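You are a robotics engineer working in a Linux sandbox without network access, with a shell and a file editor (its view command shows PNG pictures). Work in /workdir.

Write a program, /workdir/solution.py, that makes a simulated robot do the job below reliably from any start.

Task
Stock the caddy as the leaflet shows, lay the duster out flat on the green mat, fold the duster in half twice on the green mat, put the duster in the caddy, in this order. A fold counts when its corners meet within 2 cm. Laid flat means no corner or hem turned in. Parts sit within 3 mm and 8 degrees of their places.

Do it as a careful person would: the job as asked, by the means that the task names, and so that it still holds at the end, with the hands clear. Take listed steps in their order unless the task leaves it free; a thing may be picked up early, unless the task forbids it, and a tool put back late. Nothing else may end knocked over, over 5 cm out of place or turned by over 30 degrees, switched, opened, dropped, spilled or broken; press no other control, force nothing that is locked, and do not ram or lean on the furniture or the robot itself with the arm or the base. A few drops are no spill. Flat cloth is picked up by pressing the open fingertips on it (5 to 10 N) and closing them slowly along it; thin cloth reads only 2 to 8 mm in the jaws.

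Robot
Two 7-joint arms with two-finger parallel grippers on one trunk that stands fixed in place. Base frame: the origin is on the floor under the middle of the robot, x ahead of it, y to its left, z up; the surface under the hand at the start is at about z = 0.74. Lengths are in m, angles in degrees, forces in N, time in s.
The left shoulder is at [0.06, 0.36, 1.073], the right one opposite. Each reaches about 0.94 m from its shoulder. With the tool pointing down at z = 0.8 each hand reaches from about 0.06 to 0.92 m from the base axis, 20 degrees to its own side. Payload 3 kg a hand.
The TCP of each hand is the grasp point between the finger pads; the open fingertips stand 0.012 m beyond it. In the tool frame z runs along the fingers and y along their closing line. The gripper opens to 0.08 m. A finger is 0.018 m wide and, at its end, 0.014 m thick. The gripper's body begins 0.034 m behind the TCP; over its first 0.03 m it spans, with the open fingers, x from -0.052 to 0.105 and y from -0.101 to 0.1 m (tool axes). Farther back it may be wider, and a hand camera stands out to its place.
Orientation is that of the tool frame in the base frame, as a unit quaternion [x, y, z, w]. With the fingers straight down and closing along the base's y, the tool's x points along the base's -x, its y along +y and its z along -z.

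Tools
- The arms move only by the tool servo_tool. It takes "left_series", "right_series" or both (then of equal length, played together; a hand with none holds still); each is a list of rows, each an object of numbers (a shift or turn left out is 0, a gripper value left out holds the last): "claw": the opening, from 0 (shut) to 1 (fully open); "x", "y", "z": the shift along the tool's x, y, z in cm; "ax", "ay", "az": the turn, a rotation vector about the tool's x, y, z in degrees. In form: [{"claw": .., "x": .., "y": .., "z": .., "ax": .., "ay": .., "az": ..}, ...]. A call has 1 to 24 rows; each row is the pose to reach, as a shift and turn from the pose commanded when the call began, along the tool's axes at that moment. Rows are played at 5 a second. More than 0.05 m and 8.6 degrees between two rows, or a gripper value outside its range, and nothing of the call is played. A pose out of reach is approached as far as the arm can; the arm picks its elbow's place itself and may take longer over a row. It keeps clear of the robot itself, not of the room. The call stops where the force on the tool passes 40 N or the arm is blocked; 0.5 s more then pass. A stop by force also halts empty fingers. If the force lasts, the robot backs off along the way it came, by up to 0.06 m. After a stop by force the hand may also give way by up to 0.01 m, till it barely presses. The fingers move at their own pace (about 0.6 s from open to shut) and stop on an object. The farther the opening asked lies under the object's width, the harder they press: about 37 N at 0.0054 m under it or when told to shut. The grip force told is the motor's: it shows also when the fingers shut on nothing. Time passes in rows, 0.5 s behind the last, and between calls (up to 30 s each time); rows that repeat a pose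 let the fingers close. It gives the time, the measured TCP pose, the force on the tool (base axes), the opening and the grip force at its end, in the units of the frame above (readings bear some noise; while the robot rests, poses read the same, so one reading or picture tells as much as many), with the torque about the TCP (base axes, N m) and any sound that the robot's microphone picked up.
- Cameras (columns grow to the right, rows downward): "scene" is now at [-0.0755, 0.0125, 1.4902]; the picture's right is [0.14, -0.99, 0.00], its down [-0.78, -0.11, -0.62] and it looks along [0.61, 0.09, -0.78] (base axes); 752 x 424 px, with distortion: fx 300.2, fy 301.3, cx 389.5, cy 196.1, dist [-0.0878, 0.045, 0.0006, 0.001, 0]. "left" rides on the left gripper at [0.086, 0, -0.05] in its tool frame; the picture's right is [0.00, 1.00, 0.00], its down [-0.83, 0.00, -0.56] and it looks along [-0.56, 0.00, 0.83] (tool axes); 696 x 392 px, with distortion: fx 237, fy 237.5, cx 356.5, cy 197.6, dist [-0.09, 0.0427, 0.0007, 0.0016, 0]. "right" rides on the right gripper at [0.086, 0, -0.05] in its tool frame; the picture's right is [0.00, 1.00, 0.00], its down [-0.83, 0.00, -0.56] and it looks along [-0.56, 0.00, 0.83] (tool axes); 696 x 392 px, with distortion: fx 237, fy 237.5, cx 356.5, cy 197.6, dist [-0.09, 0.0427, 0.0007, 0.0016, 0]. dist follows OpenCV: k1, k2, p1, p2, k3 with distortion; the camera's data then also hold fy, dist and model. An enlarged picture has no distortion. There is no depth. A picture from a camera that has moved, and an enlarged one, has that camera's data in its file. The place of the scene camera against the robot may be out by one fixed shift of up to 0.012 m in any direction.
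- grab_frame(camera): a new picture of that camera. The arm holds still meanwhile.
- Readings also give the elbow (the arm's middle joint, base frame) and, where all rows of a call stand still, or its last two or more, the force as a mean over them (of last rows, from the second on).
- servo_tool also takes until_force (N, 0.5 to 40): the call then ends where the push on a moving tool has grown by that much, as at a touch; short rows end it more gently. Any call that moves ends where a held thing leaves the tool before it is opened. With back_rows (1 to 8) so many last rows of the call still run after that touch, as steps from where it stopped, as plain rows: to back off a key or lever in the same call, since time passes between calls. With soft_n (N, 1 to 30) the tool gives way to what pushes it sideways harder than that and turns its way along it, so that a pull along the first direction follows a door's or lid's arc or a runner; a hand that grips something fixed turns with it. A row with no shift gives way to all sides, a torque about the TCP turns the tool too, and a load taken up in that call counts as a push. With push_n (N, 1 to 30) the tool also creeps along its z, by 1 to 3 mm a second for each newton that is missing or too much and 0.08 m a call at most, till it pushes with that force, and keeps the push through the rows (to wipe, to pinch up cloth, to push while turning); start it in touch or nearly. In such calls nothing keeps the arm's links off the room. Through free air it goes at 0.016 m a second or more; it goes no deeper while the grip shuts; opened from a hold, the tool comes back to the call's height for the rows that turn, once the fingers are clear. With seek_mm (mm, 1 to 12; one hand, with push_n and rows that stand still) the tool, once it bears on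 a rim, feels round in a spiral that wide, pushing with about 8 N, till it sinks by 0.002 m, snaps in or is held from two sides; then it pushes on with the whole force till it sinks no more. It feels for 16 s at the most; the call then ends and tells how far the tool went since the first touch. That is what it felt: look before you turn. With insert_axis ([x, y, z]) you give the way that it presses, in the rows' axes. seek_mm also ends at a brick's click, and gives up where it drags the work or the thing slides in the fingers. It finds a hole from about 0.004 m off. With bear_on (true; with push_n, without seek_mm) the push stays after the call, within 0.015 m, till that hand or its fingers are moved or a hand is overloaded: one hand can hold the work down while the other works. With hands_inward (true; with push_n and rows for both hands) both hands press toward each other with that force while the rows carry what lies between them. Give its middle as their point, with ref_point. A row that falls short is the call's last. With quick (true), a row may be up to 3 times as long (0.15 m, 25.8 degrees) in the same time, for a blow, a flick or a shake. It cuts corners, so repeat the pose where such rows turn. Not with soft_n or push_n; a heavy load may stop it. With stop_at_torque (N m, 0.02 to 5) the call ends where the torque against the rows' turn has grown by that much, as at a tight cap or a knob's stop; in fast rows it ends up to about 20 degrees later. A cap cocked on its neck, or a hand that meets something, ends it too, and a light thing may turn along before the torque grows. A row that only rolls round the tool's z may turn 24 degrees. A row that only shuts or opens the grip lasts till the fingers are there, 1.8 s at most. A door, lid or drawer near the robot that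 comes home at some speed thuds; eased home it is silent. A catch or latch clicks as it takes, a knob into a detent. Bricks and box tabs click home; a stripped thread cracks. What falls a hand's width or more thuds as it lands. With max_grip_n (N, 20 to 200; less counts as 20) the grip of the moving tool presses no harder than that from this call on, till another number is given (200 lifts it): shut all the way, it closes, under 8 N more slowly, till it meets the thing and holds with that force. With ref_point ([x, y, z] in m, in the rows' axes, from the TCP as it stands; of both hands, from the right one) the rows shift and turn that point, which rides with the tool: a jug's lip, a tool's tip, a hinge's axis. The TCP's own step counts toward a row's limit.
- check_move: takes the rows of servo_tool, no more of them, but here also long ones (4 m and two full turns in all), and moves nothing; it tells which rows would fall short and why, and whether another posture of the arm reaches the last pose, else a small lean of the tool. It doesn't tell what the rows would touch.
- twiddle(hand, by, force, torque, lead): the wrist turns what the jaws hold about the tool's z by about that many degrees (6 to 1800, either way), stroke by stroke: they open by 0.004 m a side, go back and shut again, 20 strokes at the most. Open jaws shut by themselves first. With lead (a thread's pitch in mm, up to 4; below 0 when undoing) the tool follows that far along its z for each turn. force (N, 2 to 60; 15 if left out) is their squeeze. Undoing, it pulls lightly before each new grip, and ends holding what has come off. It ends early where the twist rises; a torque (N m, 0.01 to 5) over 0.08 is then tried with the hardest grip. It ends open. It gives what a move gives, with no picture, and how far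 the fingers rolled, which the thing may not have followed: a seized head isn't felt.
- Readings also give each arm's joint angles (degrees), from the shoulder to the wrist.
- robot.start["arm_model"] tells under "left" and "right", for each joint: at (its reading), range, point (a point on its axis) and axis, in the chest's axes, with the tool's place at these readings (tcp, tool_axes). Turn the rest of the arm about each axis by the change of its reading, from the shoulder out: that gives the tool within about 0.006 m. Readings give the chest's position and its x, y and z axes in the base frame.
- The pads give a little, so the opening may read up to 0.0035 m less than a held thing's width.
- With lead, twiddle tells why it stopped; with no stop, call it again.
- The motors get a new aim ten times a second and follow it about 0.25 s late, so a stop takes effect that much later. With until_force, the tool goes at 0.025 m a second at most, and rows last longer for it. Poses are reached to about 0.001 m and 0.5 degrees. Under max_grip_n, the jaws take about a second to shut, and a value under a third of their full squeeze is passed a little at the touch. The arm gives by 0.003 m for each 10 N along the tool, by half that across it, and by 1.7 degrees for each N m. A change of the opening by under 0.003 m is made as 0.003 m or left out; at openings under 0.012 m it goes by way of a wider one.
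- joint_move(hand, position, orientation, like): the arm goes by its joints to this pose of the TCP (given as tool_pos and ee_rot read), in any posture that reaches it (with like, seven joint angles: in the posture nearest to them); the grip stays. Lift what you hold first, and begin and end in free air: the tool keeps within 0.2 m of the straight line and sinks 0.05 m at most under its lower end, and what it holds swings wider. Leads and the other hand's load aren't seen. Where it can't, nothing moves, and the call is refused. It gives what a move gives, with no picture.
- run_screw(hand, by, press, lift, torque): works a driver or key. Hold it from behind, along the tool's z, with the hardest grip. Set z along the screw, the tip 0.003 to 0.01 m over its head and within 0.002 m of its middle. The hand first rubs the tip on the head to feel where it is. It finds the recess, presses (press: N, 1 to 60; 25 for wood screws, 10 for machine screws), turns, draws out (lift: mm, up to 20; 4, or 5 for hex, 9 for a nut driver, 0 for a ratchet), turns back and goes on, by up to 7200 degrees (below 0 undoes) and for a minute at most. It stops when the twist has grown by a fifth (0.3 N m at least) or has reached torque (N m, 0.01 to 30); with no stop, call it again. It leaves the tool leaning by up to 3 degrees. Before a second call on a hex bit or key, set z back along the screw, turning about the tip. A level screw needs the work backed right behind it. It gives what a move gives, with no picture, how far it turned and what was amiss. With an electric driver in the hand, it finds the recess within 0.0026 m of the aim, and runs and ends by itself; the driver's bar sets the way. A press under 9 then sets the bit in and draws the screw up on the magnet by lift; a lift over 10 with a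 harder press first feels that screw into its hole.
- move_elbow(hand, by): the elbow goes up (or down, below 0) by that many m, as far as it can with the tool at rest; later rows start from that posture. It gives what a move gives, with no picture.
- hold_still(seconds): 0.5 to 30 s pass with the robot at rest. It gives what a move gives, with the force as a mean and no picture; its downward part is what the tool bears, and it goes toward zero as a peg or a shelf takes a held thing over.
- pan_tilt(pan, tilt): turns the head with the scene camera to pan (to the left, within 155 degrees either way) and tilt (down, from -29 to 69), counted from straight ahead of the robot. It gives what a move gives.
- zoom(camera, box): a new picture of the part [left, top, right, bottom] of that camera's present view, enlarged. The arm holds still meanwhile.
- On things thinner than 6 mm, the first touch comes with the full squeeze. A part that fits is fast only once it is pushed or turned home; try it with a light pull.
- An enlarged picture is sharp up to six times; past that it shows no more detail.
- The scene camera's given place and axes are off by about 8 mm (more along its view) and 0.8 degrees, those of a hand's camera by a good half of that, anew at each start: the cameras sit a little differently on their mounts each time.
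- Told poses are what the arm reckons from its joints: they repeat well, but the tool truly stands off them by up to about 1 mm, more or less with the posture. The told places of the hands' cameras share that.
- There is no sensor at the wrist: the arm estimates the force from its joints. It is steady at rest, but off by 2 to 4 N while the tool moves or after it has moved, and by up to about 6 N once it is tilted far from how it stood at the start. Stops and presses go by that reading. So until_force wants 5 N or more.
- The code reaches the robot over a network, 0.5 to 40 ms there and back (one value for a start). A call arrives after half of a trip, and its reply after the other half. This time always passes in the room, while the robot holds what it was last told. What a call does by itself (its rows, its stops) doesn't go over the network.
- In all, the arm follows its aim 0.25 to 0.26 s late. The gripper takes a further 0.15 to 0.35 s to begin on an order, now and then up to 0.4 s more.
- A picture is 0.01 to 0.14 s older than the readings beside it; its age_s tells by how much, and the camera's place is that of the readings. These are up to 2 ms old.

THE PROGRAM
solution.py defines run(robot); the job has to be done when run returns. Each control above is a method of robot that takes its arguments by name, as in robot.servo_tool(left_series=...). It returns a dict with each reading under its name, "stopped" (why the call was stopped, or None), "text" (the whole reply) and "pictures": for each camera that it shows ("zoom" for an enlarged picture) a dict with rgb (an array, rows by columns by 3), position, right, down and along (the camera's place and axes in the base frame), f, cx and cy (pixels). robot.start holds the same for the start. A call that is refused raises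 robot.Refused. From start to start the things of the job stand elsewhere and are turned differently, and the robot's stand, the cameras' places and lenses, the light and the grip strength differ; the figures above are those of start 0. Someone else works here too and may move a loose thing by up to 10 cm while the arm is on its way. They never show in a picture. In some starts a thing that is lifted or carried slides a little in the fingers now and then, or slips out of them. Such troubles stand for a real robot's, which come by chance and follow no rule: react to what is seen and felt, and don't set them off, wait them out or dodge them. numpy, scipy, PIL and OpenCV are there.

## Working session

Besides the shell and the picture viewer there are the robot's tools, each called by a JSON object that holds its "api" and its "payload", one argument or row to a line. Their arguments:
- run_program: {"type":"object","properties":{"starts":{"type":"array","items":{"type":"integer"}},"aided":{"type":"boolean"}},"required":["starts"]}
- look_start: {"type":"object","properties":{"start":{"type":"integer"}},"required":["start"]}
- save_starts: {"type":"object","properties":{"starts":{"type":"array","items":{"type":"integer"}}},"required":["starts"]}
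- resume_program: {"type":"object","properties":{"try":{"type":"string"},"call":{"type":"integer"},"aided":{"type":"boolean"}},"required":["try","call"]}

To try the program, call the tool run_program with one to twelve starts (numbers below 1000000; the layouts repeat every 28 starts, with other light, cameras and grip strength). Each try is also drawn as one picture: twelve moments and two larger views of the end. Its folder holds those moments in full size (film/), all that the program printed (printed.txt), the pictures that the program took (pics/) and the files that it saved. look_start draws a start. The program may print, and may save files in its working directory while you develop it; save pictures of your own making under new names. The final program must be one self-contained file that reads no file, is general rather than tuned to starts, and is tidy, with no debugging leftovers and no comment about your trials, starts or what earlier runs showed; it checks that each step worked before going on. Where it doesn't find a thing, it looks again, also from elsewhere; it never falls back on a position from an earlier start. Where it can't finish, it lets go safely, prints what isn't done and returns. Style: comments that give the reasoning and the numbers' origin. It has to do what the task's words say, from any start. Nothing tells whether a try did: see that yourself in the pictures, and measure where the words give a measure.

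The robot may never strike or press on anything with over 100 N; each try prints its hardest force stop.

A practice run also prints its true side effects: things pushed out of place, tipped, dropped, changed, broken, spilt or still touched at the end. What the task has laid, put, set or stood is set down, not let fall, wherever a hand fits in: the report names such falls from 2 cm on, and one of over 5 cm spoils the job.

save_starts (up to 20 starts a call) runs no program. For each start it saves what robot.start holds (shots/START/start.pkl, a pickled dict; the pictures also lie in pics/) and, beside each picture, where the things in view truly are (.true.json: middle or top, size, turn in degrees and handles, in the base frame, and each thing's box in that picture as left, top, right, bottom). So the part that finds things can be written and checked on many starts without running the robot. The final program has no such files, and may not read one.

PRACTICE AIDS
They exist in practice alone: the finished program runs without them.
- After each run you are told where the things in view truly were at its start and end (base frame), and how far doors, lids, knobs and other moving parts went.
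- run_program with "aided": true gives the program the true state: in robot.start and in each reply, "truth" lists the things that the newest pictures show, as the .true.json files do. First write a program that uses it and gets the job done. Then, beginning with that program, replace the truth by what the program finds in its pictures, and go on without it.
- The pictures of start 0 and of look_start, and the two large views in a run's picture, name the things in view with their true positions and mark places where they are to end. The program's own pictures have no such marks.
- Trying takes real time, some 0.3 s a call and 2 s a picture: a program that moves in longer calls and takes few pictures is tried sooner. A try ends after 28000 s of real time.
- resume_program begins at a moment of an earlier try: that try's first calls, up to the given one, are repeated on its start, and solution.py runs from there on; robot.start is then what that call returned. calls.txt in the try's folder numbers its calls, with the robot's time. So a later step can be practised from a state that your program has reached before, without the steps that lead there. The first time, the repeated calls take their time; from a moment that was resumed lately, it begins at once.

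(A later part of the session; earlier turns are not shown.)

```bash
cd /workdir; wc -l src/*.py; cat src/65_duster.py
```

```text
    71 src/00_head.py
    68 src/10_geometry.py
    94 src/20_camera.py
   359 src/30_arm.py
   111 src/40_table.py
   144 src/45_caddy.py
   258 src/50_parts.py
   398 src/55_stock.py
   160 src/60_outline.py
   673 src/65_duster.py
    21 src/90_run.py
  2357 total


# ---------------------------------------------------------------------- handling the duster

# The fingers close along `inward` and end at `point`. If both start on the cloth, they pinch up a
# ridge of its top layer. To take an `edge` with all its layers, the outer finger starts on the mat and
# sweeps the edge up against the inner one: it then stands between the pads and falls out flat later.
Grip = namedtuple("Grip", "point inward opening edge", defaults=(False,))

HOLD = 0.025      # how much of a hem is taken between the pads
TIP_HOLD = 0.023  # how much of a tip is taken; from the side, a little less
SKIM = 0.0185     # the TCP's height at which the fingertips pass 2 mm over one layer on the mat
PRESS = 0.0136    # and the one at which they press on it with 7 N, the arm giving by 2 mm
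HOVER = 0.12      # from where a hand comes straight down
LAYER = 0.002     # what each further layer adds,
PRESSED_LAYER = 0.0012   # and when it is pressed
RAISED = 0.03     # a hem that is let go this high isn't creased by the fingertips, and falls out flat
LEAN = 0.018      # by how much it then falls forward
HEM_SPAN = SIDE - math.sqrt(2) * TIP_HOLD
DIAGONAL_SPAN = math.sqrt(2) * HEM_SPAN

# How the duster lies down from one corner, from opposite ones and from both ends of a hem: how far
# it hangs, how far apart the hands are at the most, its outline, and the pairs of grips that may
# follow, each with its closing line and the places it goes to. Places count from between the hands,
# along the way of laying and across it.
Outcome = namedtuple("Outcome", "hang span outline sequels")
KITE = Outcome(0.33, 0.0, [(0.03, -0.02), (0.03, 0.02), (-0.2, 0.08), (-0.33, 0), (-0.2, -0.08)],
               [[(0, [(0.015, 0)]), (0, [(-DIAGONAL_SPAN - 0.015, 0)])]])
TRIANGLE = Outcome(0.19, DIAGONAL_SPAN, [(0.015, -0.18), (0.015, 0.18), (-0.19, 0.03), (-0.19, -0.03)],
                   [[(90, [(0, side * (DIAGONAL_SPAN / 2 + 0.015))]), (0, [(-DIAGONAL_SPAN / 2 - 0.015, 0)])] for side in (-1, 1)])
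SQUARE = Outcome(SIDE - HOLD, HEM_SPAN, [(x, y) for x in (HOLD, HOLD - SIDE) for y in (-SIDE / 2, SIDE / 2)],
                 [[(0, [(x, side * (SIDE / 2 - 0.024)) for x in (0.015, HOLD - SIDE / 2, 1.5 * HOLD - SIDE)]) for side in (-1, 1)]])


def hem_grip(edge, inward, hold):
    return Grip(edge + hold * inward, inward, hold + 0.008, True)


def landing(grip):
    """Where the hand comes down. For an edge, that puts the inner finger where the fingers will end."""
    return grip.point - grip.edge * grip.opening / 2 * grip.inward


def tip_grips(tip, extra, stacked):
    """Ways of taking a tip, the best first: from the front, from half the side, and across it.
    Of corners that are stacked, a ridge takes the top one alone."""
    point = tip.point + (TIP_HOLD + extra) * tip.inward
    if stacked:
        return [Grip(point + 0.017 * tip.inward, way(heading(tip.inward) + off), 0.044) for off in (0, -30, 30, 90)]
    ways = [(TIP_HOLD + extra - 0.003 * bool(off), way(heading(tip.inward) + off)) for off in (0, -45, 45)]
    grips = [hem_grip(point - hold * inward, inward, hold) for hold, inward in ways]
    return grips + [Grip(point, leftward(tip.inward), 0.036)]


def hem_stroke(onward, lean):
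    """After a hem has been let go from on high, the back finger pushes it over, if it hasn't fallen, and
    then skims over it: where the jaws had doubled it, its edge stands up."""
    return [at((lean + ahead) * onward, -down) for ahead, down in ((0.008, 0), (0.014, RAISED), (0.026, RAISED), (0.033, RAISED), (0.04, RAISED))]


def closer(paths, slack):
    """The paths of two hands, brought nearer to each other by `slack`; that of one hand as it is."""
    if len(paths) == 1:
        return paths
    return {hand: [(p + slack / 2 * unit(q - p), R) for (p, R), (q, _) in zip(paths[hand], paths[other(hand)])] for hand in paths}


def splayed(paths):
    """The paths of two hands that lean away from each other, about their closing lines and fingertips.
    That parts the wrists by 5 cm, while the fingertips still bear with nearly all their width."""
    def leaning(p, R, mate):
        S = spin(-6 * R[:, 0] @ unit(p - mate), R[:, 1]) @ R
        return p + TIP * (R[:, 2] - S[:, 2]) + 0.0005 * UP, S

    return [[leaning(p, R, mate) for (p, R), (mate, _) in zip(path, mates)] for path, mates in (paths, paths[::-1])]


def station(xy, z, closing, tilt=0.0):
    """The tool's pose with this heading of its closing line, and its top tilted that way."""
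    return at(xy, z), spin(tilt, at(way(closing + 90), 0)) @ downward(closing + 90)


def stations(grip, points=()):
    """Waypoints that begin where the fingers come down, and go on by these (xy, z, turn, tilt)."""
    return [station(xy, z, heading(grip.inward) + turn, *tilt) for xy, z, turn, *tilt in [(landing(grip), SKIM, 0), *points]]


def laying(outcome, widest):
    """The hands' way from on high to where they let go: (distance before the end, height, span).

    At first they come down less steeply than the cloth is paid out, which drags its far end by some
    0.04 and so pulls it straight. Then they go more steeply, so that it is slack when they let go."""
    hang, span = outcome.hang, min(outcome.span, widest)
    ending = [(0.064, 0.135), (0.03, 0.07), (0.01, SKIM + RAISED)] if outcome is SQUARE else [(0.045, 0.038), (0.02, SKIM + LAYER), (0, SKIM + LAYER)]
    return [(hang + 0.05, max(hang + 0.045, 0.31), widest)] + [(*step, span) for step in [(hang + 0.05, hang + 0.03), (hang + 0.01, hang), *ending]]


class Duster:
    """Lays the duster out, folds it and puts it away, looking at it anew after every move."""

    LIMIT = 7    # the highest cost that is taken on: some 4 mm are then left to the nearest thing
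    MOVES = 50   # how often it is lifted and laid down at the most; laying it out takes about six

    def __init__(self, rig, stocking):
        self.rig, self.stocking = rig, stocking
        self.shape, self.places = None, {}
        self.misses = 0      # pinches in a row that have come up empty
        self.setbacks = 0    # moves in a row that were to end as a square and didn't
        self.held = None     # where the hands let go of it last
        self.outcome = None  # and how it was to lie then
        self.creases = []    # the ways in which its folded edges face
        self.rounds = 0      # moves in a row that have begun from a duster lying nearly open
        self.moves = 0       # and how many there have been in all

    def run(self):
        """A fold that has come out badly can't be mended: the duster is then laid out anew."""
        self.look([0.28, -0.02])
        while self.moves < self.MOVES - 6:
            self.lay_flat()
            if self.fold_twice() and self.put_away():
                return
            self.moves += 1
        raise Unfinished("its corners won't stay together")

    def look(self, expected):
        self.shape = find_duster(self.rig, self.stocking.caddy, expected)
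        return self.shape

    # Choosing hands and ways.

    def rate(self, options, opening=0.04):
        """The cost of each option, which has waypoints for one grip or for two, with the hands that
        suit it best; and for each of its grips that hand, its poses and its first posture.
        Where no option comes easily to two hands, they may be crowding each other."""
        least, picks = self.assign(options, opening)
        if len(options[0]) == 2 and least.min() > 4:
            costs, others = self.assign([splayed(option) for option in options], opening)
            for i in np.flatnonzero(costs + 0.5 < least):
                least[i], picks[i] = costs[i] + 0.5, others[i]
        return least, picks

    def assign(self, options, opening):
        rig, count, weighed = self.rig, len(options[0]), {}
        for hand, j, flip in itertools.product(HANDS, range(count), (0, 180)):
            roll = spin(flip)
            paths = [[(p, R @ roll) for p, R in option[j]] for option in options]
            paths = [[(at(path[0][0], HOVER), path[0][1])] + path for path in paths]
            costs, postures = rig.weigh(hand, paths, opening, enough=20)
            weighed[hand, j, flip] = paths, costs, postures, rig.arms[hand].balls(postures.reshape(-1, 7)).reshape(*postures.shape[:2], -1, 3)
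        least, picks = np.full(len(options), np.inf), [None] * len(options)
        for hands, flips in itertools.product(itertools.permutations(HANDS, count), itertools.product((0, 180), repeat=count)):
            paths, costs, postures, balls = zip(*(weighed[key] for key in zip(hands, range(count), flips)))
            hopeful = np.max(costs, 0) < np.minimum(least, 20)
            if count == 2 and hopeful.any():
                gap, berth = np.zeros((2, len(options)))
                gap[hopeful], berth[hopeful] = np.reshape(arms_apart(*(np.concatenate(each[hopeful]) for each in balls)), (2, hopeful.sum(), -1)).min(2)
                costs += (np.maximum(np.interp(gap, [-0.1, 0.008, 0.02, 0.045], [100, 5.5, 4.5, 0]), np.interp(berth, [-0.03, 0, 0.008, 0.03], [7.2, 5.8, 4.2, 0])),)
            cost = 0.8 * np.max(costs, 0) + 0.2 * np.sum(costs, 0)
            for i in np.flatnonzero(cost < least):
                least[i], picks[i] = cost[i], [(hand, path[i][1:], q[i, 0]) for hand, path, q in zip(hands, paths, postures)]
        return least, picks

    def free(self, points):
        """Whether cloth can lie at all of these places."""
        points = np.array([at(point, 0.01) for point in points])
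        return on_table(points, 0.012).all() and not self.stocking.caddy.in_tray(points).any() and all(solid.distance(points).min() > 0.01 for solid in self.rig.solids.values())

    def places_for(self, outcome):
        """Where the duster can be laid down with this outcome, as (heading, end of the hands' way,
        middle, penalty), the best few for each heading. The penalty tells how hard the grips would be
        that are to follow, and grows a little with the distance from the mat's middle."""
        if outcome.hang not in self.places:
            if outcome is SQUARE:
                directions = [axis + off for axis in range(0, 360, 90) for off in (0, -6, 6, -12, 12)]
                centres = level_grid([0, 0], [0.027, 0.036], 0, 0.009)
            else:
                directions, centres = range(0, 360, 15), level_grid([0.02, 0], [0.08, 0.06], 0, 0.02)
            outline, places, sequels = np.array(outcome.outline), [], []
            for direction, centre in itertools.product(directions, centres[..., :2].reshape(-1, 2)):
                axes = np.array([way(direction), way(direction + 90)])
                end = centre - (outline.min(0) + outline.max(0)) / 2 @ axes
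                points = end + outline @ axes
                if (np.abs(points) < MAT_HALF - 0.007).all() if outcome is SQUARE else self.free([*points, *points - 0.04 * axes[0]]):
                    places.append((direction, end, centre))
                    sequels += [[[station(end + point @ axes, SKIM, direction + closing) for point in points] for closing, points in pair] for pair in outcome.sequels]
            costs = np.minimum(self.rate(sequels)[0], 20).reshape(len(places), -1)
            places = [(*place, (cost.min() + cost.mean()) / 2 + 10 * length(place[2])) for place, cost in zip(places, costs)]
            self.places[outcome.hang] = [place for _, group in itertools.groupby(places, lambda place: place[0])
                                         for place in sorted(group, key=lambda place: place[3])[:12 if outcome is SQUARE else 5]]
        return self.places[outcome.hang]

    def plan_lay(self, grips, outcome, widest):
        """The cost, place and hands for laying the duster down once it hangs from these grips."""
        middle, chord = np.mean([grip.point for grip in grips], 0), grips[-1].point - grips[0].point
        # On the way up two hands turn, so that the cloth leaves them without a twist: their closing
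        # line comes to lie along a diagonal, but across a hem.
        across = heading(grips[0].inward) + 90 if outcome is KITE else heading(chord)
        twists = [wrap(across + 90 * (outcome is not TRIANGLE) - heading(grip.inward), 180) for grip in grips]
        options, penalties, places = [], [], []
        for place, half_turn in itertools.product(self.places_for(outcome), (90, -90)):
            direction, end, _, penalty = place
            turn = wrap(direction + half_turn - across)
            # A hem is best turned over, so that what was doubled in the jaws comes to lie on top.
            flipped = way(direction - turn) @ (self.shape.middle - middle) > 0
            if abs(turn) < 135:
                steps = [(end - before * way(direction), z, span, 1) for before, z, span in laying(outcome, widest)]
                top, height = steps[0][:2]
                steps[:0] = [(middle + (top - middle) * share, height * rise, length(chord), share) for share, rise in ((0.1, 0.4), (0.5, 0.85), (1, 1))]
                options.append([stations(grip, [(xy + side * span / 2 * way(across + share * turn), z, share * (turn + twist))
                                                for xy, z, span, share in steps]) for grip, twist, side in zip(grips, twists, (-1, 1))])
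                penalties.append(penalty + 0.005 * abs(turn) + (4 if outcome is SQUARE and not flipped else 0))
                places.append(place)
        if not options:
            return np.inf, None, None
        costs, picks = self.rate(options)
        i = np.argmin(costs + penalties + 100 * (costs > self.LIMIT))
        return costs[i], places[i], picks[i]

    # Pinching and letting go.

    def has_cloth(self, hand):
        """One layer reads 1.5 mm, and empty jaws read nil."""
        return 0.0006 < self.rig.opening(hand) < 0.02

    def pinch(self, hand, grip, low):
        """Press the open fingertips on the cloth, or on a heap of it, and close them slowly."""
        rig = self.rig
        touched = rig.glide({hand: [low]}, 0.02, ease=1, until_force=8)
        if touched and "passed its limit" in touched:   # the other hand may have set that off
            touched = rig.glide({hand: [low]}, 0.02, ease=1, until_force=8)
        p, R = rig.pose(hand)
        p = p - (0.0025 if touched else SKIM - PRESS) * UP
        slide = at(grip.point - landing(grip), 0)
        shares = [(0, 0)] * 3 + [(k / 3, 0) for k in (1, 2, 3) if grip.edge] + [(1, min(k, 5) / 5) for k in range(1, 9)]
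        rig.play({hand: [(p + slid * slide, R, (1 - shut) * grip.opening) for slid, shut in shares]})
        rig.set_opening([hand], 0, 3)
        rig.glide({hand: [(rig.pose(hand)[0] + 0.001 * UP, R)]}, ease=1)   # which takes the push off
        return self.has_cloth(hand)
< truncated lines 251-440 >
...d. The shut fingertips stroke each of them outwards and press it down."""
        shape = self.shape
        for k in np.argsort(shape.corners[:, 1]):
            corner, outward = shape.corners[k], shape.outwards[k]
            points = [(corner - inset * outward, z) for inset, z in ((0.055, SKIM), (0.013, SKIM - 0.001), (0.012, PRESS + 0.0004))]
            self.leave(self.reach(points, heading(outward) + np.array([0, 45, -45, 22, -22, 90, 68, -68]), 0.002))
        self.look(shape.middle)

    def unroll(self, shortfall):
        """A corner that is turned under rolls out when the cloth over it is pressed and drawn inwards."""
        shape = self.shape
        for corner in shape.corners[shape.shortfalls > shortfall]:
            outward = unit(corner - shape.middle)
            points = [(corner - inset * outward, z) for inset, z in ((0.022, SKIM + 0.002), (0.022, PRESS + 0.0015), (0.052, PRESS + 0.001), (0.016, PRESS + 0.001))]
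            self.leave(self.reach(points, heading(outward) + np.array([0, 45, -45, 22, -22, 90, 68, -68]), 0.002))
        if shape.shortfalls.max() > shortfall:
            self.look(shape.middle)

    def draw_onto_mat(self):
        """Press on the side that is to lead and draw the duster till it lies well within the mat."""
        low, high = self.shape.outline.min(0), self.shape.outline.max(0)
        limit = np.maximum(MAT_HALF - 0.008, (high - low) / 2)
        shift = np.maximum(0, -limit - low) - np.maximum(0, high - limit)
        if not self.on_mat(0.001) and length(shift) > 0.001:
            start = self.shape.middle + 0.1 * unit(shift)
            self.leave(self.reach([(start, SKIM), (start, PRESS), (start + shift, PRESS)], heading(shift) + np.array([90, 65, 115, 40, 140]), 0.07))
            self.look(self.shape.middle)

    def peel(self):
        """Where a triangle's two halves cover each other, so do the corners at its apex, and a pinch
        would take both. A fingertip draws the upper one back, by twice as much as it may overhang."""
        shape, outward = self.shape, leftward(unit(self.held[1] - self.held[0]))
        outward *= np.sign((shape.middle - self.held[0]) @ outward)
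        start, low = shape.outline[np.argmax(shape.outline @ outward)] - 0.04 * outward, PRESS + 1.6 * PRESSED_LAYER
        self.leave(self.reach([(start, SKIM + LAYER), (start, low), (start - 0.07 * outward, low)], heading(outward) + np.arange(0, 180, 30), 0.002))

    def hem_flaws(self):
        """By how many times its allowance the area or a side falls short.

        With its thickness, the flat duster shows 5 mm larger than it is, and so 4 % in area. A hem that
        is turned in or stands on edge takes 10 mm or more off a side."""
        return max((1.04 - self.shape.area / SIDE ** 2) / 0.037, (SIDE + 0.005 - self.shape.lengths.min()) / 0.012)

    def flaws(self):
        """A corner that only curls up stays within 10 mm of where the hems meet; one that is turned in doesn't."""
        return max(self.hem_flaws(), self.shape.shortfalls.max() / 0.0105)

    def on_mat(self, margin=-0.002):
        """The outline shows 2.5 mm outside the cloth."""
        return (np.abs(self.shape.outline) <= MAT_HALF - margin).all()

    def flat(self):
        return self.flaws() <= 1 and self.on_mat()

    def mend(self):
        """Smooth the duster for as long as that helps, lay its corners down, and draw it onto the mat.
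        True if it lies flat there."""
        before = np.inf
        while self.shape.area > 0.84 * SIDE ** 2 and 0.82 < self.flaws() < 0.85 * before:
            before = self.flaws()
            self.smooth()
            self.look(self.shape.middle)
        if self.hem_flaws() > 1.3 or (np.ptp(self.shape.outline, axis=0) > 2 * MAT_HALF + 0.002).any():
            return False
        self.unroll(0.0105)
        if self.flaws() > 1.15:
            return False
        self.draw_onto_mat()
        self.iron()
        self.unroll(0.007)
        self.draw_onto_mat()
        return self.flat()

    def lay_flat(self):
        """After a miss, as of a fold that the arms couldn't make, it is laid down anew in any case."""
        self.misses = min(self.misses, 1)
        while self.moves < self.MOVES:
            if self.shape.area > 0.75 * SIDE ** 2:
                self.setbacks = 0
            if not self.misses and self.mend():
                return
            if self.outcome is TRIANGLE and self.shape.area < 0.4 * SIDE ** 2:
                self.setbacks = 2   # it has rolled up instead, and hides its apex
            elif self.outcome is TRIANGLE and self.shape.area < 0.535 * SIDE ** 2 and self.misses % 2 == 0:
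                self.peel()
                self.look(self.shape.middle)
            self.spread()
            self.moves += 1
        raise Unfinished("it won't lie flat")

    # Folding it.

    def fold(self, choices, speed, pause=None, release=lambda crease: ()):
        """Make the fold that comes easiest. Each choice has grips with their waypoints, the ways the
        creases will face, and a penalty. The hands rest before the waypoint `pause`, and `release`
        tells how they let go. False if the arms can't do it."""
        costs, picks = self.rate([[stations(grip, steps) for grip, steps in moves] for moves, _, _ in choices])
        order = [i for i in np.argsort(costs + [penalty for _, _, penalty in choices]) if costs[i] <= self.LIMIT]
        if not order:
            self.misses += 1
            return False
        best = order[self.misses // 2 % len(order)]
        (moves, creases, _), hands, middle = choices[best], picks[best], self.shape.middle
        if self.take([grip for grip, _ in moves], hands):
            paths = {hand: path for hand, path, _ in hands}
            if self.carry({hand: path[1:pause] for hand, path in paths.items()}, speed, ease=4, rest=4):
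                if pause:
                    self.carry({hand: path[pause:] for hand, path in paths.items()}, 0.08, ease=3)
                self.let_go(paths, *release(creases[-1]))
                self.creases, middle = creases, np.mean([path[-1][0][:2] for path in paths.values()], 0)
            else:
                self.put_back(hands)
        self.look(middle)
        return True

    def from_hem(self, point):
        """How far the point is from the hem that was held last, whose corners tend to curl up."""
        return 0.0 if self.held is None else length(point - self.held.mean(0))

    def fold_first(self):
        """Both hands pinch up the middle line, so that the halves hang level with each other, and lay
        them down together. The half that lay ahead ends underneath."""
        shape, choices, opening = self.shape, [], 0.044
        for k, ahead, back in itertools.product(range(4), (0.04, 0.075), (0.19, 0.15)):
            # As in laying it out: (distance before the end, height), first dragging and then with slack.
            steps = [(ahead, 0.05), (0.1, 0.14), (back, 0.145), (back, 0.135), (back - 0.02, 0.118), (0.07, 0.095), (0.045, 0.075), (0.03, 0.06), (LEAN, SKIM + RAISED)]
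            a, b = shape.middles[k - 1], shape.middles[k - 3]
            line, moves = unit(b - a), []
            onward = -leftward(line)
            for end, inward in ((a, line), (b, -line)):
                grip = Grip(end + 0.0234 * inward, onward, opening)
                moves.append((grip, [(grip.point + (ahead - before) * onward - 0.001 * inward, z, 0) for before, z in steps]))
            if back - 0.17 < shape.middle @ onward + ahead < 0.125:
                choices.append((moves, [onward], 40 * (0.19 - back) + 10 * ahead - 20 * self.from_hem(shape.middles[k])))
        return self.fold(choices, 0.1, 4, lambda crease: (hem_stroke(crease, LEAN),))

    def fold_second(self):
        """One hand carries a short edge, both layers of it, over onto the other.

        It takes the edge near the corners, so that they don't hang down and turn in. Its arch is high
        and it tilts, so that the fingertips don't crease the cloth, and it lets go from on high."""
        shape, choices, hold = self.shape, [], 0.028
        crease = shape.facing(self.creases[0])
        arch = [(0.06, 0.036, 0), (0.2, 0.065, 0.3), (0.4, 0.082, 0.8), (0.6, 0.078, 1), (0.8, 0.062, 1), (1, 0.05, 1)]   # shares of the way and the tilt; height
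        for k, tilt in itertools.product(((crease + 1) % 4, (crease + 3) % 4), (35, 20, 0)):
            start, end = (shape.middles[i] - 0.02 * self.creases[0] for i in (k, k - 2))
            onward = unit(end - start)
            grip = hem_grip(shape.nearest(start), leftward(unit(shape.sides[k])), hold)
            goal = end - (hold + 0.011 - TIP * math.sin(math.radians(tilt))) * onward
            choices.append(([(grip, [(grip.point + (goal - grip.point) * share, z, 0, part * tilt) for share, z, part in arch])], [self.creases[0], -onward],
                            2 * onward[1] - 20 * self.from_hem(start) + 0.25 * (35 - tilt)))
        return self.fold(choices, 0.1, None, lambda crease: ([at(-0.02 * crease, 0.005)], 0.025))

    def pat(self):
        """The top layer's corner stands up where the four lie on each other. Skimming over it from the
        middle lays it down and draws it straight, and a press takes the spring out of all four."""
        shape, (first, second) = self.shape, self.creases
        corner = shape.corners[np.argmin(shape.corners @ (first + second))]
        outward, end, high = unit(-0.2 * first - second), corner + 0.012 * first, SKIM + 0.005
        self.leave(self.reach([(end - 0.07 * outward, high), (end, high)], heading(outward) + np.array([90, 60, 120, 30, 150, 15, 165, 0]), 0.004))
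        spot, low = corner + 0.022 * unit(first + second), PRESS + 3 * PRESSED_LAYER + 0.0005
        self.leave(self.reach([(spot, low + 0.01), (spot, low)], heading(first + second) + np.array([0, 22, -22, 45, -45]), 0.012, rest=5))
        self.look(shape.middle)

    def neat(self, long, leeway=0.0):
        """Whether the outline is a rectangle, half the duster's size wide and this long. Its thickness
        adds 3 mm, and edges that miss each other by 2 cm add 1 cm more."""
        shape, sizes = self.shape, np.array([SIDE / 2, long]) + 0.003
        return (np.abs(np.sort(shape.lengths) - np.repeat(sizes, 2)).max() < 0.011 + leeway
                and abs(shape.area - sizes.prod()) / sizes.sum() < 0.0035 + leeway / 2)

    def halved(self):
        """Whether the first fold runs down the middle. Corners that miss each other widen their end of
        the outline by half as much, and the second fold will hide two of them."""
        ends = np.sort(self.shape.lengths)[:2]
        return self.neat(SIDE, 0.003) and ends[1] < SIDE / 2 + 0.008 and ends[1] - ends[0] < 0.011

    def corner_gap(self):
        """How far the top layer's corner is from the three under it. The outline can't tell: it may lie
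        within it, or stand up. A second view, aslant from outside, gives its place in space."""
        rig, shape, caddy, axes = self.rig, self.shape, self.stocking.caddy, np.array(self.creases)
        outward = -unit(axes.sum(0))
        corner = shape.corners[np.argmax(shape.corners @ outward)]
        corner = at(corner, caddy.floor(corner) + 0.001)
        target = at(corner[:2] - 0.012 * outward, 0.01)
        # The sight rises at some 40 degrees, and mustn't pass the stocked parts.
        sights = {side: target + np.linspace(0.05, 0.11, 7)[:, None] * at(way(side), 0.85) for side in heading(outward) + np.arange(-45, 46, 15)}
        clear = [side for side, sight in sights.items() if all(solid.distance(sight).min() > 0.015 for solid in rig.solids.values())]
        aslant = look_from(rig, HANDS, target, 0.25, clear or list(sights), (-28, -20, -10), FULL_OPENING)
        aslant = rig.zoom(aslant, target + list(itertools.product((-0.035, 0.035), (-0.035, 0.035), (-0.006, 0.012))))
        above, beside = (stacked_corners(view, caddy, corner, axes) for view in (shape.view, aslant))
        if not above or not beside:
            return np.inf
        top = crossing(shape.view.position, above[0], aslant.position, beside[0])
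        return max(length(top - point) for point in beside[1:])

    def quartered(self, leeway):
        """The corners have to meet within 2 cm, and their gap is read to about 2 mm."""
        return self.neat(SIDE / 2, leeway) and self.corner_gap() < 0.018

    def fold_twice(self):
        """True once the duster lies on the mat in four even layers."""
        for _ in range(10):
            if len(self.creases) == 2:
                self.pat()
                return self.on_mat() and self.quartered(0.003)
            if not ((self.halved() and self.fold_second()) if self.creases else (self.flat() and self.fold_first())):
                break
        return False

    # Putting it away.

    def stow(self):
        """Take the folded duster by the middle of a folded edge and draw it over the rim into the tray.
        Hung free, its layers would fan out; trailing behind the hand, they keep their places.
        False if the arms can't."""
        shape, caddy, hold, choices = self.shape, self.stocking.caddy, 0.034, []
        onward, low, top = way(caddy.turn + 90), SKIM + FELT - MAT_TOP + 3 * LAYER, 0.085
        end = caddy.place(caddy.TRAY_MIDDLE - [0.015, 0], 0)[:2] + (SIDE / 4 - hold + LEAN) * onward
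        for crease, penalty in zip(self.creases, (0.6, 0)):
            k = shape.facing(crease)
            inward = leftward(unit(shape.sides[k]))
            grip = hem_grip(shape.nearest(shape.middles[k]), inward, hold)
            # A Bezier curve that leaves the way the edge faces and meets the rim squarely.
            knots = np.array([grip.point, grip.point - 0.06 * inward, end - 0.2 * onward, end - 0.13 * onward])
            steps, turn = [(grip.point - 0.004 * inward, 0.032, 0)], 0
            for t in (0.2, 0.4, 0.6, 0.8, 1):
                xy = [(1 - t) ** 3, 3 * t * (1 - t) ** 2, 3 * t * t * (1 - t), t ** 3] @ knots
                lead = [(1 - t) ** 2, 2 * t * (1 - t), t * t] @ np.diff(knots, axis=0)
                turn += wrap(heading(lead) - heading(-inward) - turn)
                steps.append((xy, top if (end - xy) @ onward < 0.24 else 0.038, turn))
            steps += [(end - before * onward, z, turn) for before, z in ((0.09, top - 0.005), (0.03, low + 0.008), (0, low))]
            choices.append(([(grip, steps)], [way(heading(each) + turn) for each in self.creases], penalty - 2 * crease @ onward))
        return self.fold(choices, 0.07)

    def put_away(self):
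        """True once the duster lies in the tray, still folded."""
        for _ in range(5):
            if self.stocking.caddy.in_tray(self.shape.outline, -0.004).all():
                return self.quartered(0.007)
            if not self.neat(SIDE / 2, 0.005):
                return False
            self.stocking.follow_caddy()
            if not self.stow():
                return False
        return False
```

```bash
cd /workdir; sed -n 248,442p src/65_duster.py
```

```text
            low[hand] = path[0][0] + rise * UP, spin(-tilt, at(leftward(grip.inward), 0)) @ path[0][1]
        # Each hand comes in by itself, well apart from the other; the last stretch they go together.
        middle = np.mean([p for p, _ in low.values()], 0)
        for grip, (hand, _, posture) in list(zip(grips, hands)) * 2:
            goal = at(low[hand][0] + (0.04 * unit(low[hand][0] - middle) if len(grips) == 2 else 0), HOVER), low[hand][1]
            if not rig.reached(hand, goal, 0.03):
                rig.travel(hand, goal, posture, opening=grip.opening, alone=len(grips) == 1)
                if len(grips) == 2:
                    rig.straighten(hand, 0.3)
        rig.glide({hand: [(p + 0.065 * UP, R)] for hand, (p, R) in low.items()}, 0.15)
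        if not all(rig.reached(hand, (p + 0.065 * UP, R)) for hand, (p, R) in low.items()):
            self.misses += 2
            return False
        rig.glide({hand: [(p + 0.015 * UP, R)] for hand, (p, R) in low.items()}, 0.1, ease=1)
        if all(self.pinch(hand, grip, low[hand]) for hand, grip in zip(low, grips)) and all(map(self.has_cloth, low)):
            self.misses = 0
            return True
        self.misses += 1
        self.let_go(low)
        return False

    def let_go(self, hands, stroke=(), opening=0.04):
        """Open, make the stroke (a list of shifts) as far as there is room for it, and rise."""
        rig = self.rig
        paths = {hand: [(p + shift, R) for shift in (np.zeros(3), *stroke)] for hand in hands for p, R in [rig.pose(hand)]}
        costs = np.max([rig.weigh(hand, [[pose] for pose in path], opening, start=rig.joints(hand))[0] for hand, path in paths.items()], 0)
        count = np.cumprod(costs <= max(self.LIMIT, costs[0])).sum()
        paths = {hand: path[:count] + [(path[count - 1][0] + 0.03 * UP, path[0][1])] for hand, path in paths.items()}
        if count > 2:
            # The back finger keeps behind the hem till that has left the jaws, so it can't fall back.
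            rig.set_opening(hands, 0.013)
            rig.glide({hand: path[1:2] for hand, path in paths.items()}, 0.06, ease=1)
            paths = {hand: path[1:] for hand, path in paths.items()}
        rig.set_opening(hands, opening)
        rig.glide(paths, 0.06, ease=1)
        rig.glide({hand: [(at(path[-1][0], max(path[-1][0][2] + 0.01, HOVER)), path[0][1])] for hand, path in paths.items()}, 0.15)

    def carry(self, paths, speed, **options):
        """Go along the paths; False if a hand loses the duster, or if it snags. A bunched pinch
        settles thinner under the load, which the robot takes for a loss."""
        rig, hand = self.rig, next(iter(paths))
        while True:
            stopped, held = rig.glide(paths, speed, **options) or "", all(map(self.has_cloth, paths))
            if not held or "left the tool" not in stopped:
                return held and "passed its limit" not in stopped
            distances = [length(p - rig.pose(hand)[0]) for p, _ in paths[hand]]
            first = min(int(np.argmin(distances)) + 1, len(distances) - 1)
            paths = {each: path[first:] for each, path in paths.items()}

    def put_back(self, hands):
        """Set down what is still held where it was taken."""
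        lows = {hand: [path[1], path[0]] for hand, path, _ in hands}
        if any(map(self.has_cloth, lows)):
            self.rig.glide(lows, 0.1)
        self.let_go(lows)

    # Laying it out.

    def hem_moves(self):
        """A duster that lies nearly open is laid down anew from a hem, the soundest first."""
        shape = self.shape
        doubts = np.abs(shape.lengths - SIDE) + shape.shortfalls + np.roll(shape.shortfalls, -1)
        if self.held is not None:
            doubts -= 0.3 * np.linalg.norm(shape.middles - self.held.mean(0), axis=1)
        if self.rounds % 3 == 0:
            # A pleat close to a corner stays in unless the hem is drawn taut from its very ends.
            for k in np.argsort(shape.lengths):
                yield self.by_corners(k)
        hold = HOLD + 0.003 * (self.misses % 2)
        for k, inset in itertools.product(np.argsort(doubts), (0.035, 0.024)):
            along = unit(shape.sides[k])
            edges = shape.nearest(shape.corners[k] + inset * along), shape.nearest(shape.corners[k - 3] - inset * along)
            yield [[hem_grip(edge, leftward(along), hold) for edge in edges]], SQUARE, SIDE - 2 * inset + 0.006

    def tip_moves(self):
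        """However the duster is held, its lowest point is a corner, and that is laid down first. Hung
        from a corner it lies down as a kite; drawn taut between the kite's ends, as a triangle; and drawn
        taut between the triangle's apex and one of its ends, which are the ends of a hem, as a square."""
        tips = self.shape.tips(self.held)
        moves = [(0.1 * (0.5 + tip.chance) + (self.setbacks % 3 == 2 or self.misses // 4 % 2), [tip], KITE) for tip in tips]
        for a, b in itertools.combinations([] if self.creases else tips, 2):
            apart = length(a.point - b.point)
            if apart > SIDE + 0.015:
                moves.append((0.25 * (a.chance * b.chance + max(a.chance, b.chance)), [a, b], TRIANGLE))
            elif apart > 0.16 and self.outcome is not KITE:
                moves.append((a.chance * b.chance * min(1, (apart / 0.21) ** 2), [a, b], SQUARE))
        return (self.by_tips(chosen, outcome) for _, chosen, outcome in sorted(moves, key=lambda move: -move[0]))

    def by_tips(self, tips, outcome):
        """A move: the ways of gripping these tips, the outcome, and how far the hands may draw apart."""
        grips = [tip_grips(tip, 0.006 * (self.misses % 2), self.creases) for tip in tips]
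        ways = sorted(itertools.product(range(4), repeat=len(tips)), key=sum)
        return [[options[i] for options, i in zip(grips, picked)] for picked in ways], outcome, 0.0 if outcome is KITE else DIAGONAL_SPAN + 0.015

    def by_corners(self, side):
        return self.by_tips([self.shape.corner_tip(side), self.shape.corner_tip(side - 3)], SQUARE)

    def feasible(self, moves):
        """Those of the moves that the arms can make, each with the first of its grips that come easily."""
        for choices, outcome, widest in moves:
            costs = self.rate([[stations(grip) for grip in grips] for grips in choices])[0]
            best = np.argmin(costs + 0.5 * np.arange(len(costs)) + 100 * (costs > self.LIMIT))
            if costs[best] <= self.LIMIT:
                cost, place, hands = self.plan_lay(choices[best], outcome, widest)
                if cost <= self.LIMIT:
                    yield choices[best], hands, place, outcome, widest

    def spread(self):
        """One move towards laying the duster flat; after every two misses, the next best one."""
        self.rounds = self.rounds + 1 if self.shape.area > 0.75 * SIDE ** 2 else 0
        # Folded once, it falls open when its upper half is lifted by the corners.
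        unfolding = [self.by_corners(self.shape.facing(-self.creases[0]))] if len(self.creases) == 1 else []
        moves = itertools.chain(unfolding, self.hem_moves() if self.rounds else [], self.tip_moves())
        plans = list(itertools.islice(self.feasible(moves), self.misses // 2 % 2 + 1))
        if not plans:
            raise Unfinished("the duster lies out of reach")
        self.look(self.lay(*plans[-1]))

    def lay(self, grips, hands, place, outcome, widest):
        """Lift the duster, draw the hands apart till it is taut, and lay it down in one drawn-out
        move. Returns where it should lie."""
        rig, onward = self.rig, way(place[0])
        if not self.take(grips, hands):
            return self.shape.middle

        def stretch(first, last, slack=0.0):
            return closer({hand: path[first:last] for hand, path, _ in hands}, slack)

        # If one hand loses it high up, the other still lays it down, drawn out.
        lifted = self.carry(stretch(1, 4), 0.15, ease=4, rest=4)
        if not lifted and (rig.pose(hands[0][0])[0][2] < 0.15 or all(self.has_cloth(hand) for hand, _, _ in hands)):
            self.put_back(hands)
            self.misses += 2
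            return self.shape.middle
        slack = 0.0
        if len(hands) == 2:
            rig.glide(stretch(3, 5), 0.012, ease=1, until_force=5)
            slack = max(0.0, min(outcome.span, widest) - length(rig.pose("left")[0] - rig.pose("right")[0]))
        self.carry(stretch(5, None, slack), 0.11, ease=3)
        self.held, self.outcome, self.creases = np.array([rig.pose(hand)[0][:2] for hand, _, _ in hands]), outcome, []
        self.setbacks += outcome is SQUARE or self.setbacks % 3 == 2
        self.let_go([hand for hand, _, _ in hands], hem_stroke(onward, 0.01) if outcome is SQUARE else [at(0.037 * onward, 0)] if outcome is KITE else [])
        return place[2]

    # Mending it where it lies.

    def reach(self, points, closings, opening, rest=0):
        """Take a hand along these (xy, z) with the first of the closing lines that comes easily.
        Returns the hand, or None if neither can."""
        rig, points = self.rig, [(points[0][0], SKIM + 0.08), (points[0][0], SKIM + 0.012), *points]
        costs, picks = self.rate([[[station(xy, z, line) for xy, z in points]] for line in closings], opening)
        best = np.argmin(costs + 0.3 * np.arange(len(costs)))
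        (hand, path, posture), = picks[best]
        if costs[best] > self.LIMIT or not rig.travel(hand, path[0], posture, opening=opening):
            return None
        rig.glide({hand: path[1:2]}, 0.15)
        rig.glide({hand: path[2:]}, 0.04, ease=1, rest=rest)
        return hand

    def leave(self, hand):
        if hand:
            p, R = self.rig.pose(hand)
            self.rig.glide({hand: [(at(p, SKIM + 0.08), R)]}, 0.12)

    def smooth(self):
        """Stroke outwards, just over the cloth, wherever a hem or a corner may lie turned in on top."""
        shape, low = self.shape, SKIM - 0.0005
        for k in np.flatnonzero(shape.lengths < SIDE - 0.003):
            along, missing = unit(shape.sides[k]), SIDE + 0.005 - shape.lengths[k]
            for corner, outward in ((shape.corners[k], -along), (shape.corners[k - 3], along)):
                edge = corner + 0.05 * leftward(along)
                ends = [(edge - (missing + 0.02) * outward, low), (edge + (missing + 0.01) * outward, low)]
                self.leave(self.reach(ends, heading(outward) + np.array([90, 65, 115, 40, 140]), 0.06))
        for k in np.flatnonzero(shape.shortfalls > 0.0085):
            corner, outward = shape.corners[k], unit(shape.corners[k] - shape.middle)
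            ends = [(corner - (2 * shape.shortfalls[k] + 0.03) * outward, low), (corner + 0.008 * outward, low)]
            self.leave(self.reach(ends, heading(outward) + np.array([0, 30, -30, 60, -60, 90]), 0.002))

    def iron(self):
        """Loose corners curl up where they have been in the jaws or been dragged, and would turn in at
        the next fold. The shut fingertips stroke each of them outwards and press it down."""
        shape = self.shape
        for k in np.argsort(shape.corners[:, 1]):
            corner, outward = shape.corners[k], shape.outwards[k]
            points = [(corner - inset * outward, z) for inset, z in ((0.055, SKIM), (0.013, SKIM - 0.001), (0.012, PRESS + 0.0004))]
            self.leave(self.reach(points, heading(outward) + np.array([0, 45, -45, 22, -22, 90, 68, -68]), 0.002))
        self.look(shape.middle)

    def unroll(self, shortfall):
        """A corner that is turned under rolls out when the cloth over it is pressed and drawn inwards."""
        shape = self.shape
        for corner in shape.corners[shape.shortfalls > shortfall]:
            outward = unit(corner - shape.middle)
            points = [(corner - inset * outward, z) for inset, z in ((0.022, SKIM + 0.002), (0.022, PRESS + 0.0015), (0.052, PRESS + 0.001), (0.016, PRESS + 0.001))]
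            self.leave(self.reach(points, heading(outward) + np.array([0, 45, -45, 22, -22, 90, 68, -68]), 0.002))
```

```bash
cd /workdir; cat src/60_outline.py src/90_run.py; cat dev/w5.py; cat dev/variants.txt; ls runs/086_start73 | head -50
```

```text
# ------------------------------------------------------------------------ seeing the duster

def on_table(points, margin=0.0):
    xy = np.asarray(points)[..., :2]
    return ((xy > TABLE[0] + margin) & (xy < TABLE[1] - margin)).all(-1)


def orange(view, points, caddy):
    """Which of the points show the duster's colour, and which show at all.

    The limit lies halfway between the duster and the mat or table. Wood is nearer to it in hue, so
    the test is stricter on the caddy's walls and on the benches."""
    shades, seen = view.colours(points, view.shades)
    red, green, blue = np.moveaxis(shades, -1, 0)
    wood = ~on_table(points) | caddy.walls(points, 0.012)
    return seen & (red - green > np.where(wood, 0.47, 0.22)) & (green - blue > np.where(wood, 0.3, 0.08)), seen


# A pointed place of the outline, the way from it into the cloth, and the chance that it is a corner.
Tip = namedtuple("Tip", "point inward chance")


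class Shape:
    """The duster as seen from above: its outline, counter-clockwise and with a point every
    millimetre, and the tightest box round it."""

    def __init__(self, outline, whole, view):
        ring = outline if cv2.contourArea(outline.astype(np.float32), True) > 0 else outline[::-1]
        ring = ndimage.gaussian_filter1d(ring, 0.8, axis=0, mode="wrap")
        marks = np.cumsum(np.linalg.norm(ring - np.roll(ring, 1, 0), axis=1))
        self.outline = np.stack([np.interp(np.arange(0, marks[-1], 0.001), marks, ring[:, i], period=marks[-1]) for i in (0, 1)], 1)
        self.whole, self.view = whole, view
        points = self.outline.astype(np.float32) * 1000
        moments = cv2.moments(points)
        self.area = moments["m00"] / 1e6
        self.middle = np.array([moments["m10"], moments["m01"]]) / moments["m00"] / 1000
        box = cv2.boxPoints(cv2.minAreaRect(points)).astype(float) / 1000
        self.box = np.array(sorted(box, key=lambda corner: heading(corner - box.mean(0))))
        self.corners = self.frame()
        self.sides = sides(self.corners)
        self.middles = self.corners + self.sides / 2
        self.lengths = np.linalg.norm(self.sides, axis=1)
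        self.outwards = np.array([unit(unit(self.sides[k - 1]) - unit(self.sides[k])) for k in range(4)])
        self.shortfalls = np.array([length(corner - self.nearest(corner)) for corner in self.corners])

    def nearest(self, point):
        return self.outline[np.argmin(np.linalg.norm(self.outline - point, axis=1))]

    def point(self, index):
        return self.outline[index % len(self.outline)]

    def bends(self, reach):
        """By how much the outline turns left at each point, over `reach` mm either way."""
        a, b = self.outline - np.roll(self.outline, reach, 0), np.roll(self.outline, -reach, 0) - self.outline
        return np.degrees(np.arctan2(a[:, 0] * b[:, 1] - a[:, 1] * b[:, 0], (a * b).sum(1)))

    def signs(self, index, held):
        """What speaks for a corner of the duster at this point of the outline."""
        point = self.point(index)
        trailing = lately_held = 0.0
        if held is not None:
            chord = held[-1] - held[0]
            share = np.clip((self.outline - held[0]) @ chord / (chord @ chord + 1e-9), 0, 1)
            depths = np.linalg.norm(self.outline - held[0] - share[:, None] * chord, axis=1)
            trailing = math.exp((depths[index] - depths.max()) / 0.025)
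            lately_held = math.exp(-np.linalg.norm(held - point, axis=1).min() / 0.04)
        far = np.clip((np.linalg.norm(self.outline - point, axis=1).max() - 0.28) / 0.05, 0, 1)
        square = math.exp(-sum(((self.bends(reach)[index] - 88) / 30) ** 2 for reach in (8, 25)) / 2)
        return np.array([1, trailing, lately_held, far, square])

    def tips(self, held):
        bends, tips = self.bends(12), []
        for index in np.flatnonzero((bends > 35) & (bends == ndimage.maximum_filter1d(bends, 25, mode="wrap"))):
            inward = leftward(unit(self.point(index + 22) - self.point(index - 22)))
            tips.append(Tip(self.point(index), inward, 1 / (1 + math.exp(-self.signs(index, held) @ [-2.2, 3.2, 3.0, 1.5, 1.5]))))
        return tips

    def frame(self):
        """Where the straight lines along the four sides meet: the corners as they would lie if none
        of them curled."""
        normals, offsets = [], []
        for corner, side in zip(self.box, sides(self.box)):
            along, inward = (self.outline - corner) @ unit(side), (self.outline - corner) @ leftward(unit(side))
            middle = (np.abs(along / length(side) - 0.5) < 0.33) & (inward < 0.04)
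            slope, start = np.polyfit(along[middle], inward[middle], 1) if middle.sum() > 20 else (0, 0)
            normals.append(leftward(unit(side)) - slope * unit(side))
            offsets.append(normals[-1] @ corner + start)
        return np.array([np.linalg.lstsq([normals[i - 1], normals[i]], [offsets[i - 1], offsets[i]], rcond=None)[0] for i in range(4)])

    def corner_tip(self, k):
        return Tip(self.nearest(self.corners[k]), -self.outwards[k], 1)

    def facing(self, direction):
        """The number of the side that faces this way."""
        return int(np.argmax(self.sides @ leftward(direction) / self.lengths))


def sides(corners):
    """From each corner to the next."""
    return np.roll(corners, -1, 0) - corners


def shape_in(view, caddy, middle, half, step):
    """The largest orange patch within `half` of this place, if it is large enough to be the duster."""
    grid = level_grid(middle, half, MAT_TOP + 0.002, step)
    mask, seen = orange(view, grid, caddy)
    patch = next(blobs(ndimage.binary_opening(mask, iterations=2)), None)
    if patch is None or patch.sum() * step ** 2 < 0.004:
        return None
    patch = ndimage.binary_dilation(patch, iterations=3, mask=mask)   # gives the corners their tips back
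    outline = max(cv2.findContours(patch.astype(np.uint8), cv2.RETR_EXTERNAL, cv2.CHAIN_APPROX_NONE)[0], key=len)[:, 0]
    whole = not (patch & ~ndimage.binary_erosion(seen, iterations=2)).any()
    return Shape(grid[outline[:, 1], outline[:, 0], :2], whole, view)


def find_duster(rig, caddy, expected):
    """Look straight down on the duster: where it is expected, and else all over the table."""
    places = [expected, [0.12, 0], [0.3, 0], [0, 0.3], [0, -0.15], [0.2, 0.3]]
    for _ in range(9):
        if not places:
            break
        view = look_from(rig, HANDS, at(places.pop(0), 0), 0.42, opening=FULL_OPENING)
        shape = shape_in(view, caddy, [0.12, 0.1], [0.36, 0.5], 0.003)
        if shape and shape.whole:
            low, high = shape.outline.min(0) - 0.02, shape.outline.max(0) + 0.02
            enlarged = rig.zoom(view, [at(point + 0.02 * unit(point - shape.middle), 0) for point in shape.outline[::5]])
            return shape_in(enlarged, caddy, (low + high) / 2, (high - low) / 2, 0.001) or shape
        if shape:
            places.insert(0, shape.middle)
    raise Unfinished("the duster can't be found")


def stacked_corners(view, caddy, corner, axes):
    """Where the top layer's corner shows, and the outermost points of the whole stack; None if the
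    view doesn't tell. `axes` lead from the folded duster's open corner along its two edges.

    The top layer reaches as far as the shading runs on smoothly from well inside: a hem always casts
    a thin shadow or catches the light, four times as steep as the grain of the picture or more."""
    local = level_grid([0.02, 0.02], 0.045, 0, 0.0004)[..., :2]
    grid = corner + np.pad(local @ axes, ((0, 0), (0, 0), (0, 1)))
    cloth = next(blobs(ndimage.binary_opening(orange(view, grid, caddy)[0], iterations=2)), None)
    if cloth is None:
        return None
    shades = np.moveaxis(np.log(view.colours(grid)[0] + 8), -1, 0)
    slope = np.linalg.norm([ndimage.gaussian_gradient_magnitude(shade, 1.3) for shade in shades], axis=0)
    slope -= 0.8 * ndimage.grey_opening(slope, 11)   # a broad shade is no hem
    labels = ndimage.label(cloth & ~ndimage.binary_dilation(slope > 4 * np.median(slope[cloth]), iterations=2))[0]
    inner = labels[(local.min(-1) > 0.04) & (labels > 0)]
    if not len(inner):
        return None
    top = ndimage.binary_dilation(labels == np.bincount(inner).argmax(), iterations=4, mask=cloth)
    return [grid[mask][np.argmin(local[mask] @ way(angle))] for mask, angle in ((top, 45), (cloth, 25), (cloth, 45), (cloth, 65))]


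def crossing(a, p, b, q):
    """Where the ray from a through p passes that from b through q."""
    s, t = np.linalg.lstsq(np.c_[p - a, b - q], b - a, rcond=None)[0]
    return (a + s * (p - a) + b + t * (q - b)) / 2


# ----------------------------------------------------------------------------------- the job

def run(robot):
    rig, stocking, left_to_do = Rig(robot), None, "the caddy isn't stocked, and the duster isn't folded and put away"
    try:
        find_table(rig)
        hand = min(HANDS, key=lambda each: length(rig.arms[each].shoulder[:2] - Stocking.FIELD[0]))
        calibrate(rig, hand, move_mat=True)
        stocking = Stocking(rig, hand)
        stocking.run()
        left_to_do = "the duster isn't folded and put away"
        calibrate(rig, other(hand), move_mat=False)
        Duster(rig, stocking).run()
    except Unfinished as reason:
        if stocking and len(rig.loads[stocking.hand]):
            stocking.put_down(stocking.held.part)
        print("Not done: %s, because %s." % (left_to_do, reason))
    for hand in HANDS:
        rig.park(hand)

_cg = Duster.corner_gap
def cg(self):
    r = _cg(self); VIEWS[-1]["creases"] = (*self.creases, self.shape.corners[np.argmin(self.shape.corners @ sum(self.creases))])
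    VIEWS[-1]["tag"] = ("tray" if self.shape.middle[1] > 0.2 else "mat") + " oblique"
    K = corners(self.rig) if thing(self.rig, "duster") else np.zeros((4, 3))
    log("RESULT corner gap est %.1f true %.1f" % (1000 * r, 1000 * np.linalg.norm(K[:, None] - K, axis=2).max()), "t %.0f" % self.rig.last["t"]); return r
Duster.corner_gap = cg
_hv = Duster.halved
def hv(self):
    r = _hv(self); log("RESULT halved", r, (self.shape.lengths * 1000).round()); return r
Duster.halved = hv
_pa = Duster.put_away
def pa(self):
    r = _pa(self); log("RESULT put away", r, "t %.0f" % self.rig.last["t"], "moves", self.moves); return r
Duster.put_away = pa
cap=1600
calls.txt
film
film.png
log.txt
pics
printed.txt
solution.py
t01.jpg
t02.jpg
t03.jpg
t04.jpg
t05.jpg
t06.jpg
t07.jpg
t08.jpg
t09.jpg
t10.jpg
t11.jpg
t12.jpg
t13.jpg
t14.jpg
t15.jpg
t16.jpg
t17.jpg
t18.jpg
t19.jpg
t20.jpg
t21.jpg
t22.jpg
t23.jpg
t24.jpg
t25.jpg
t26.jpg
t27.jpg
t28.jpg
t29.jpg
t30.jpg
views.pkl
```

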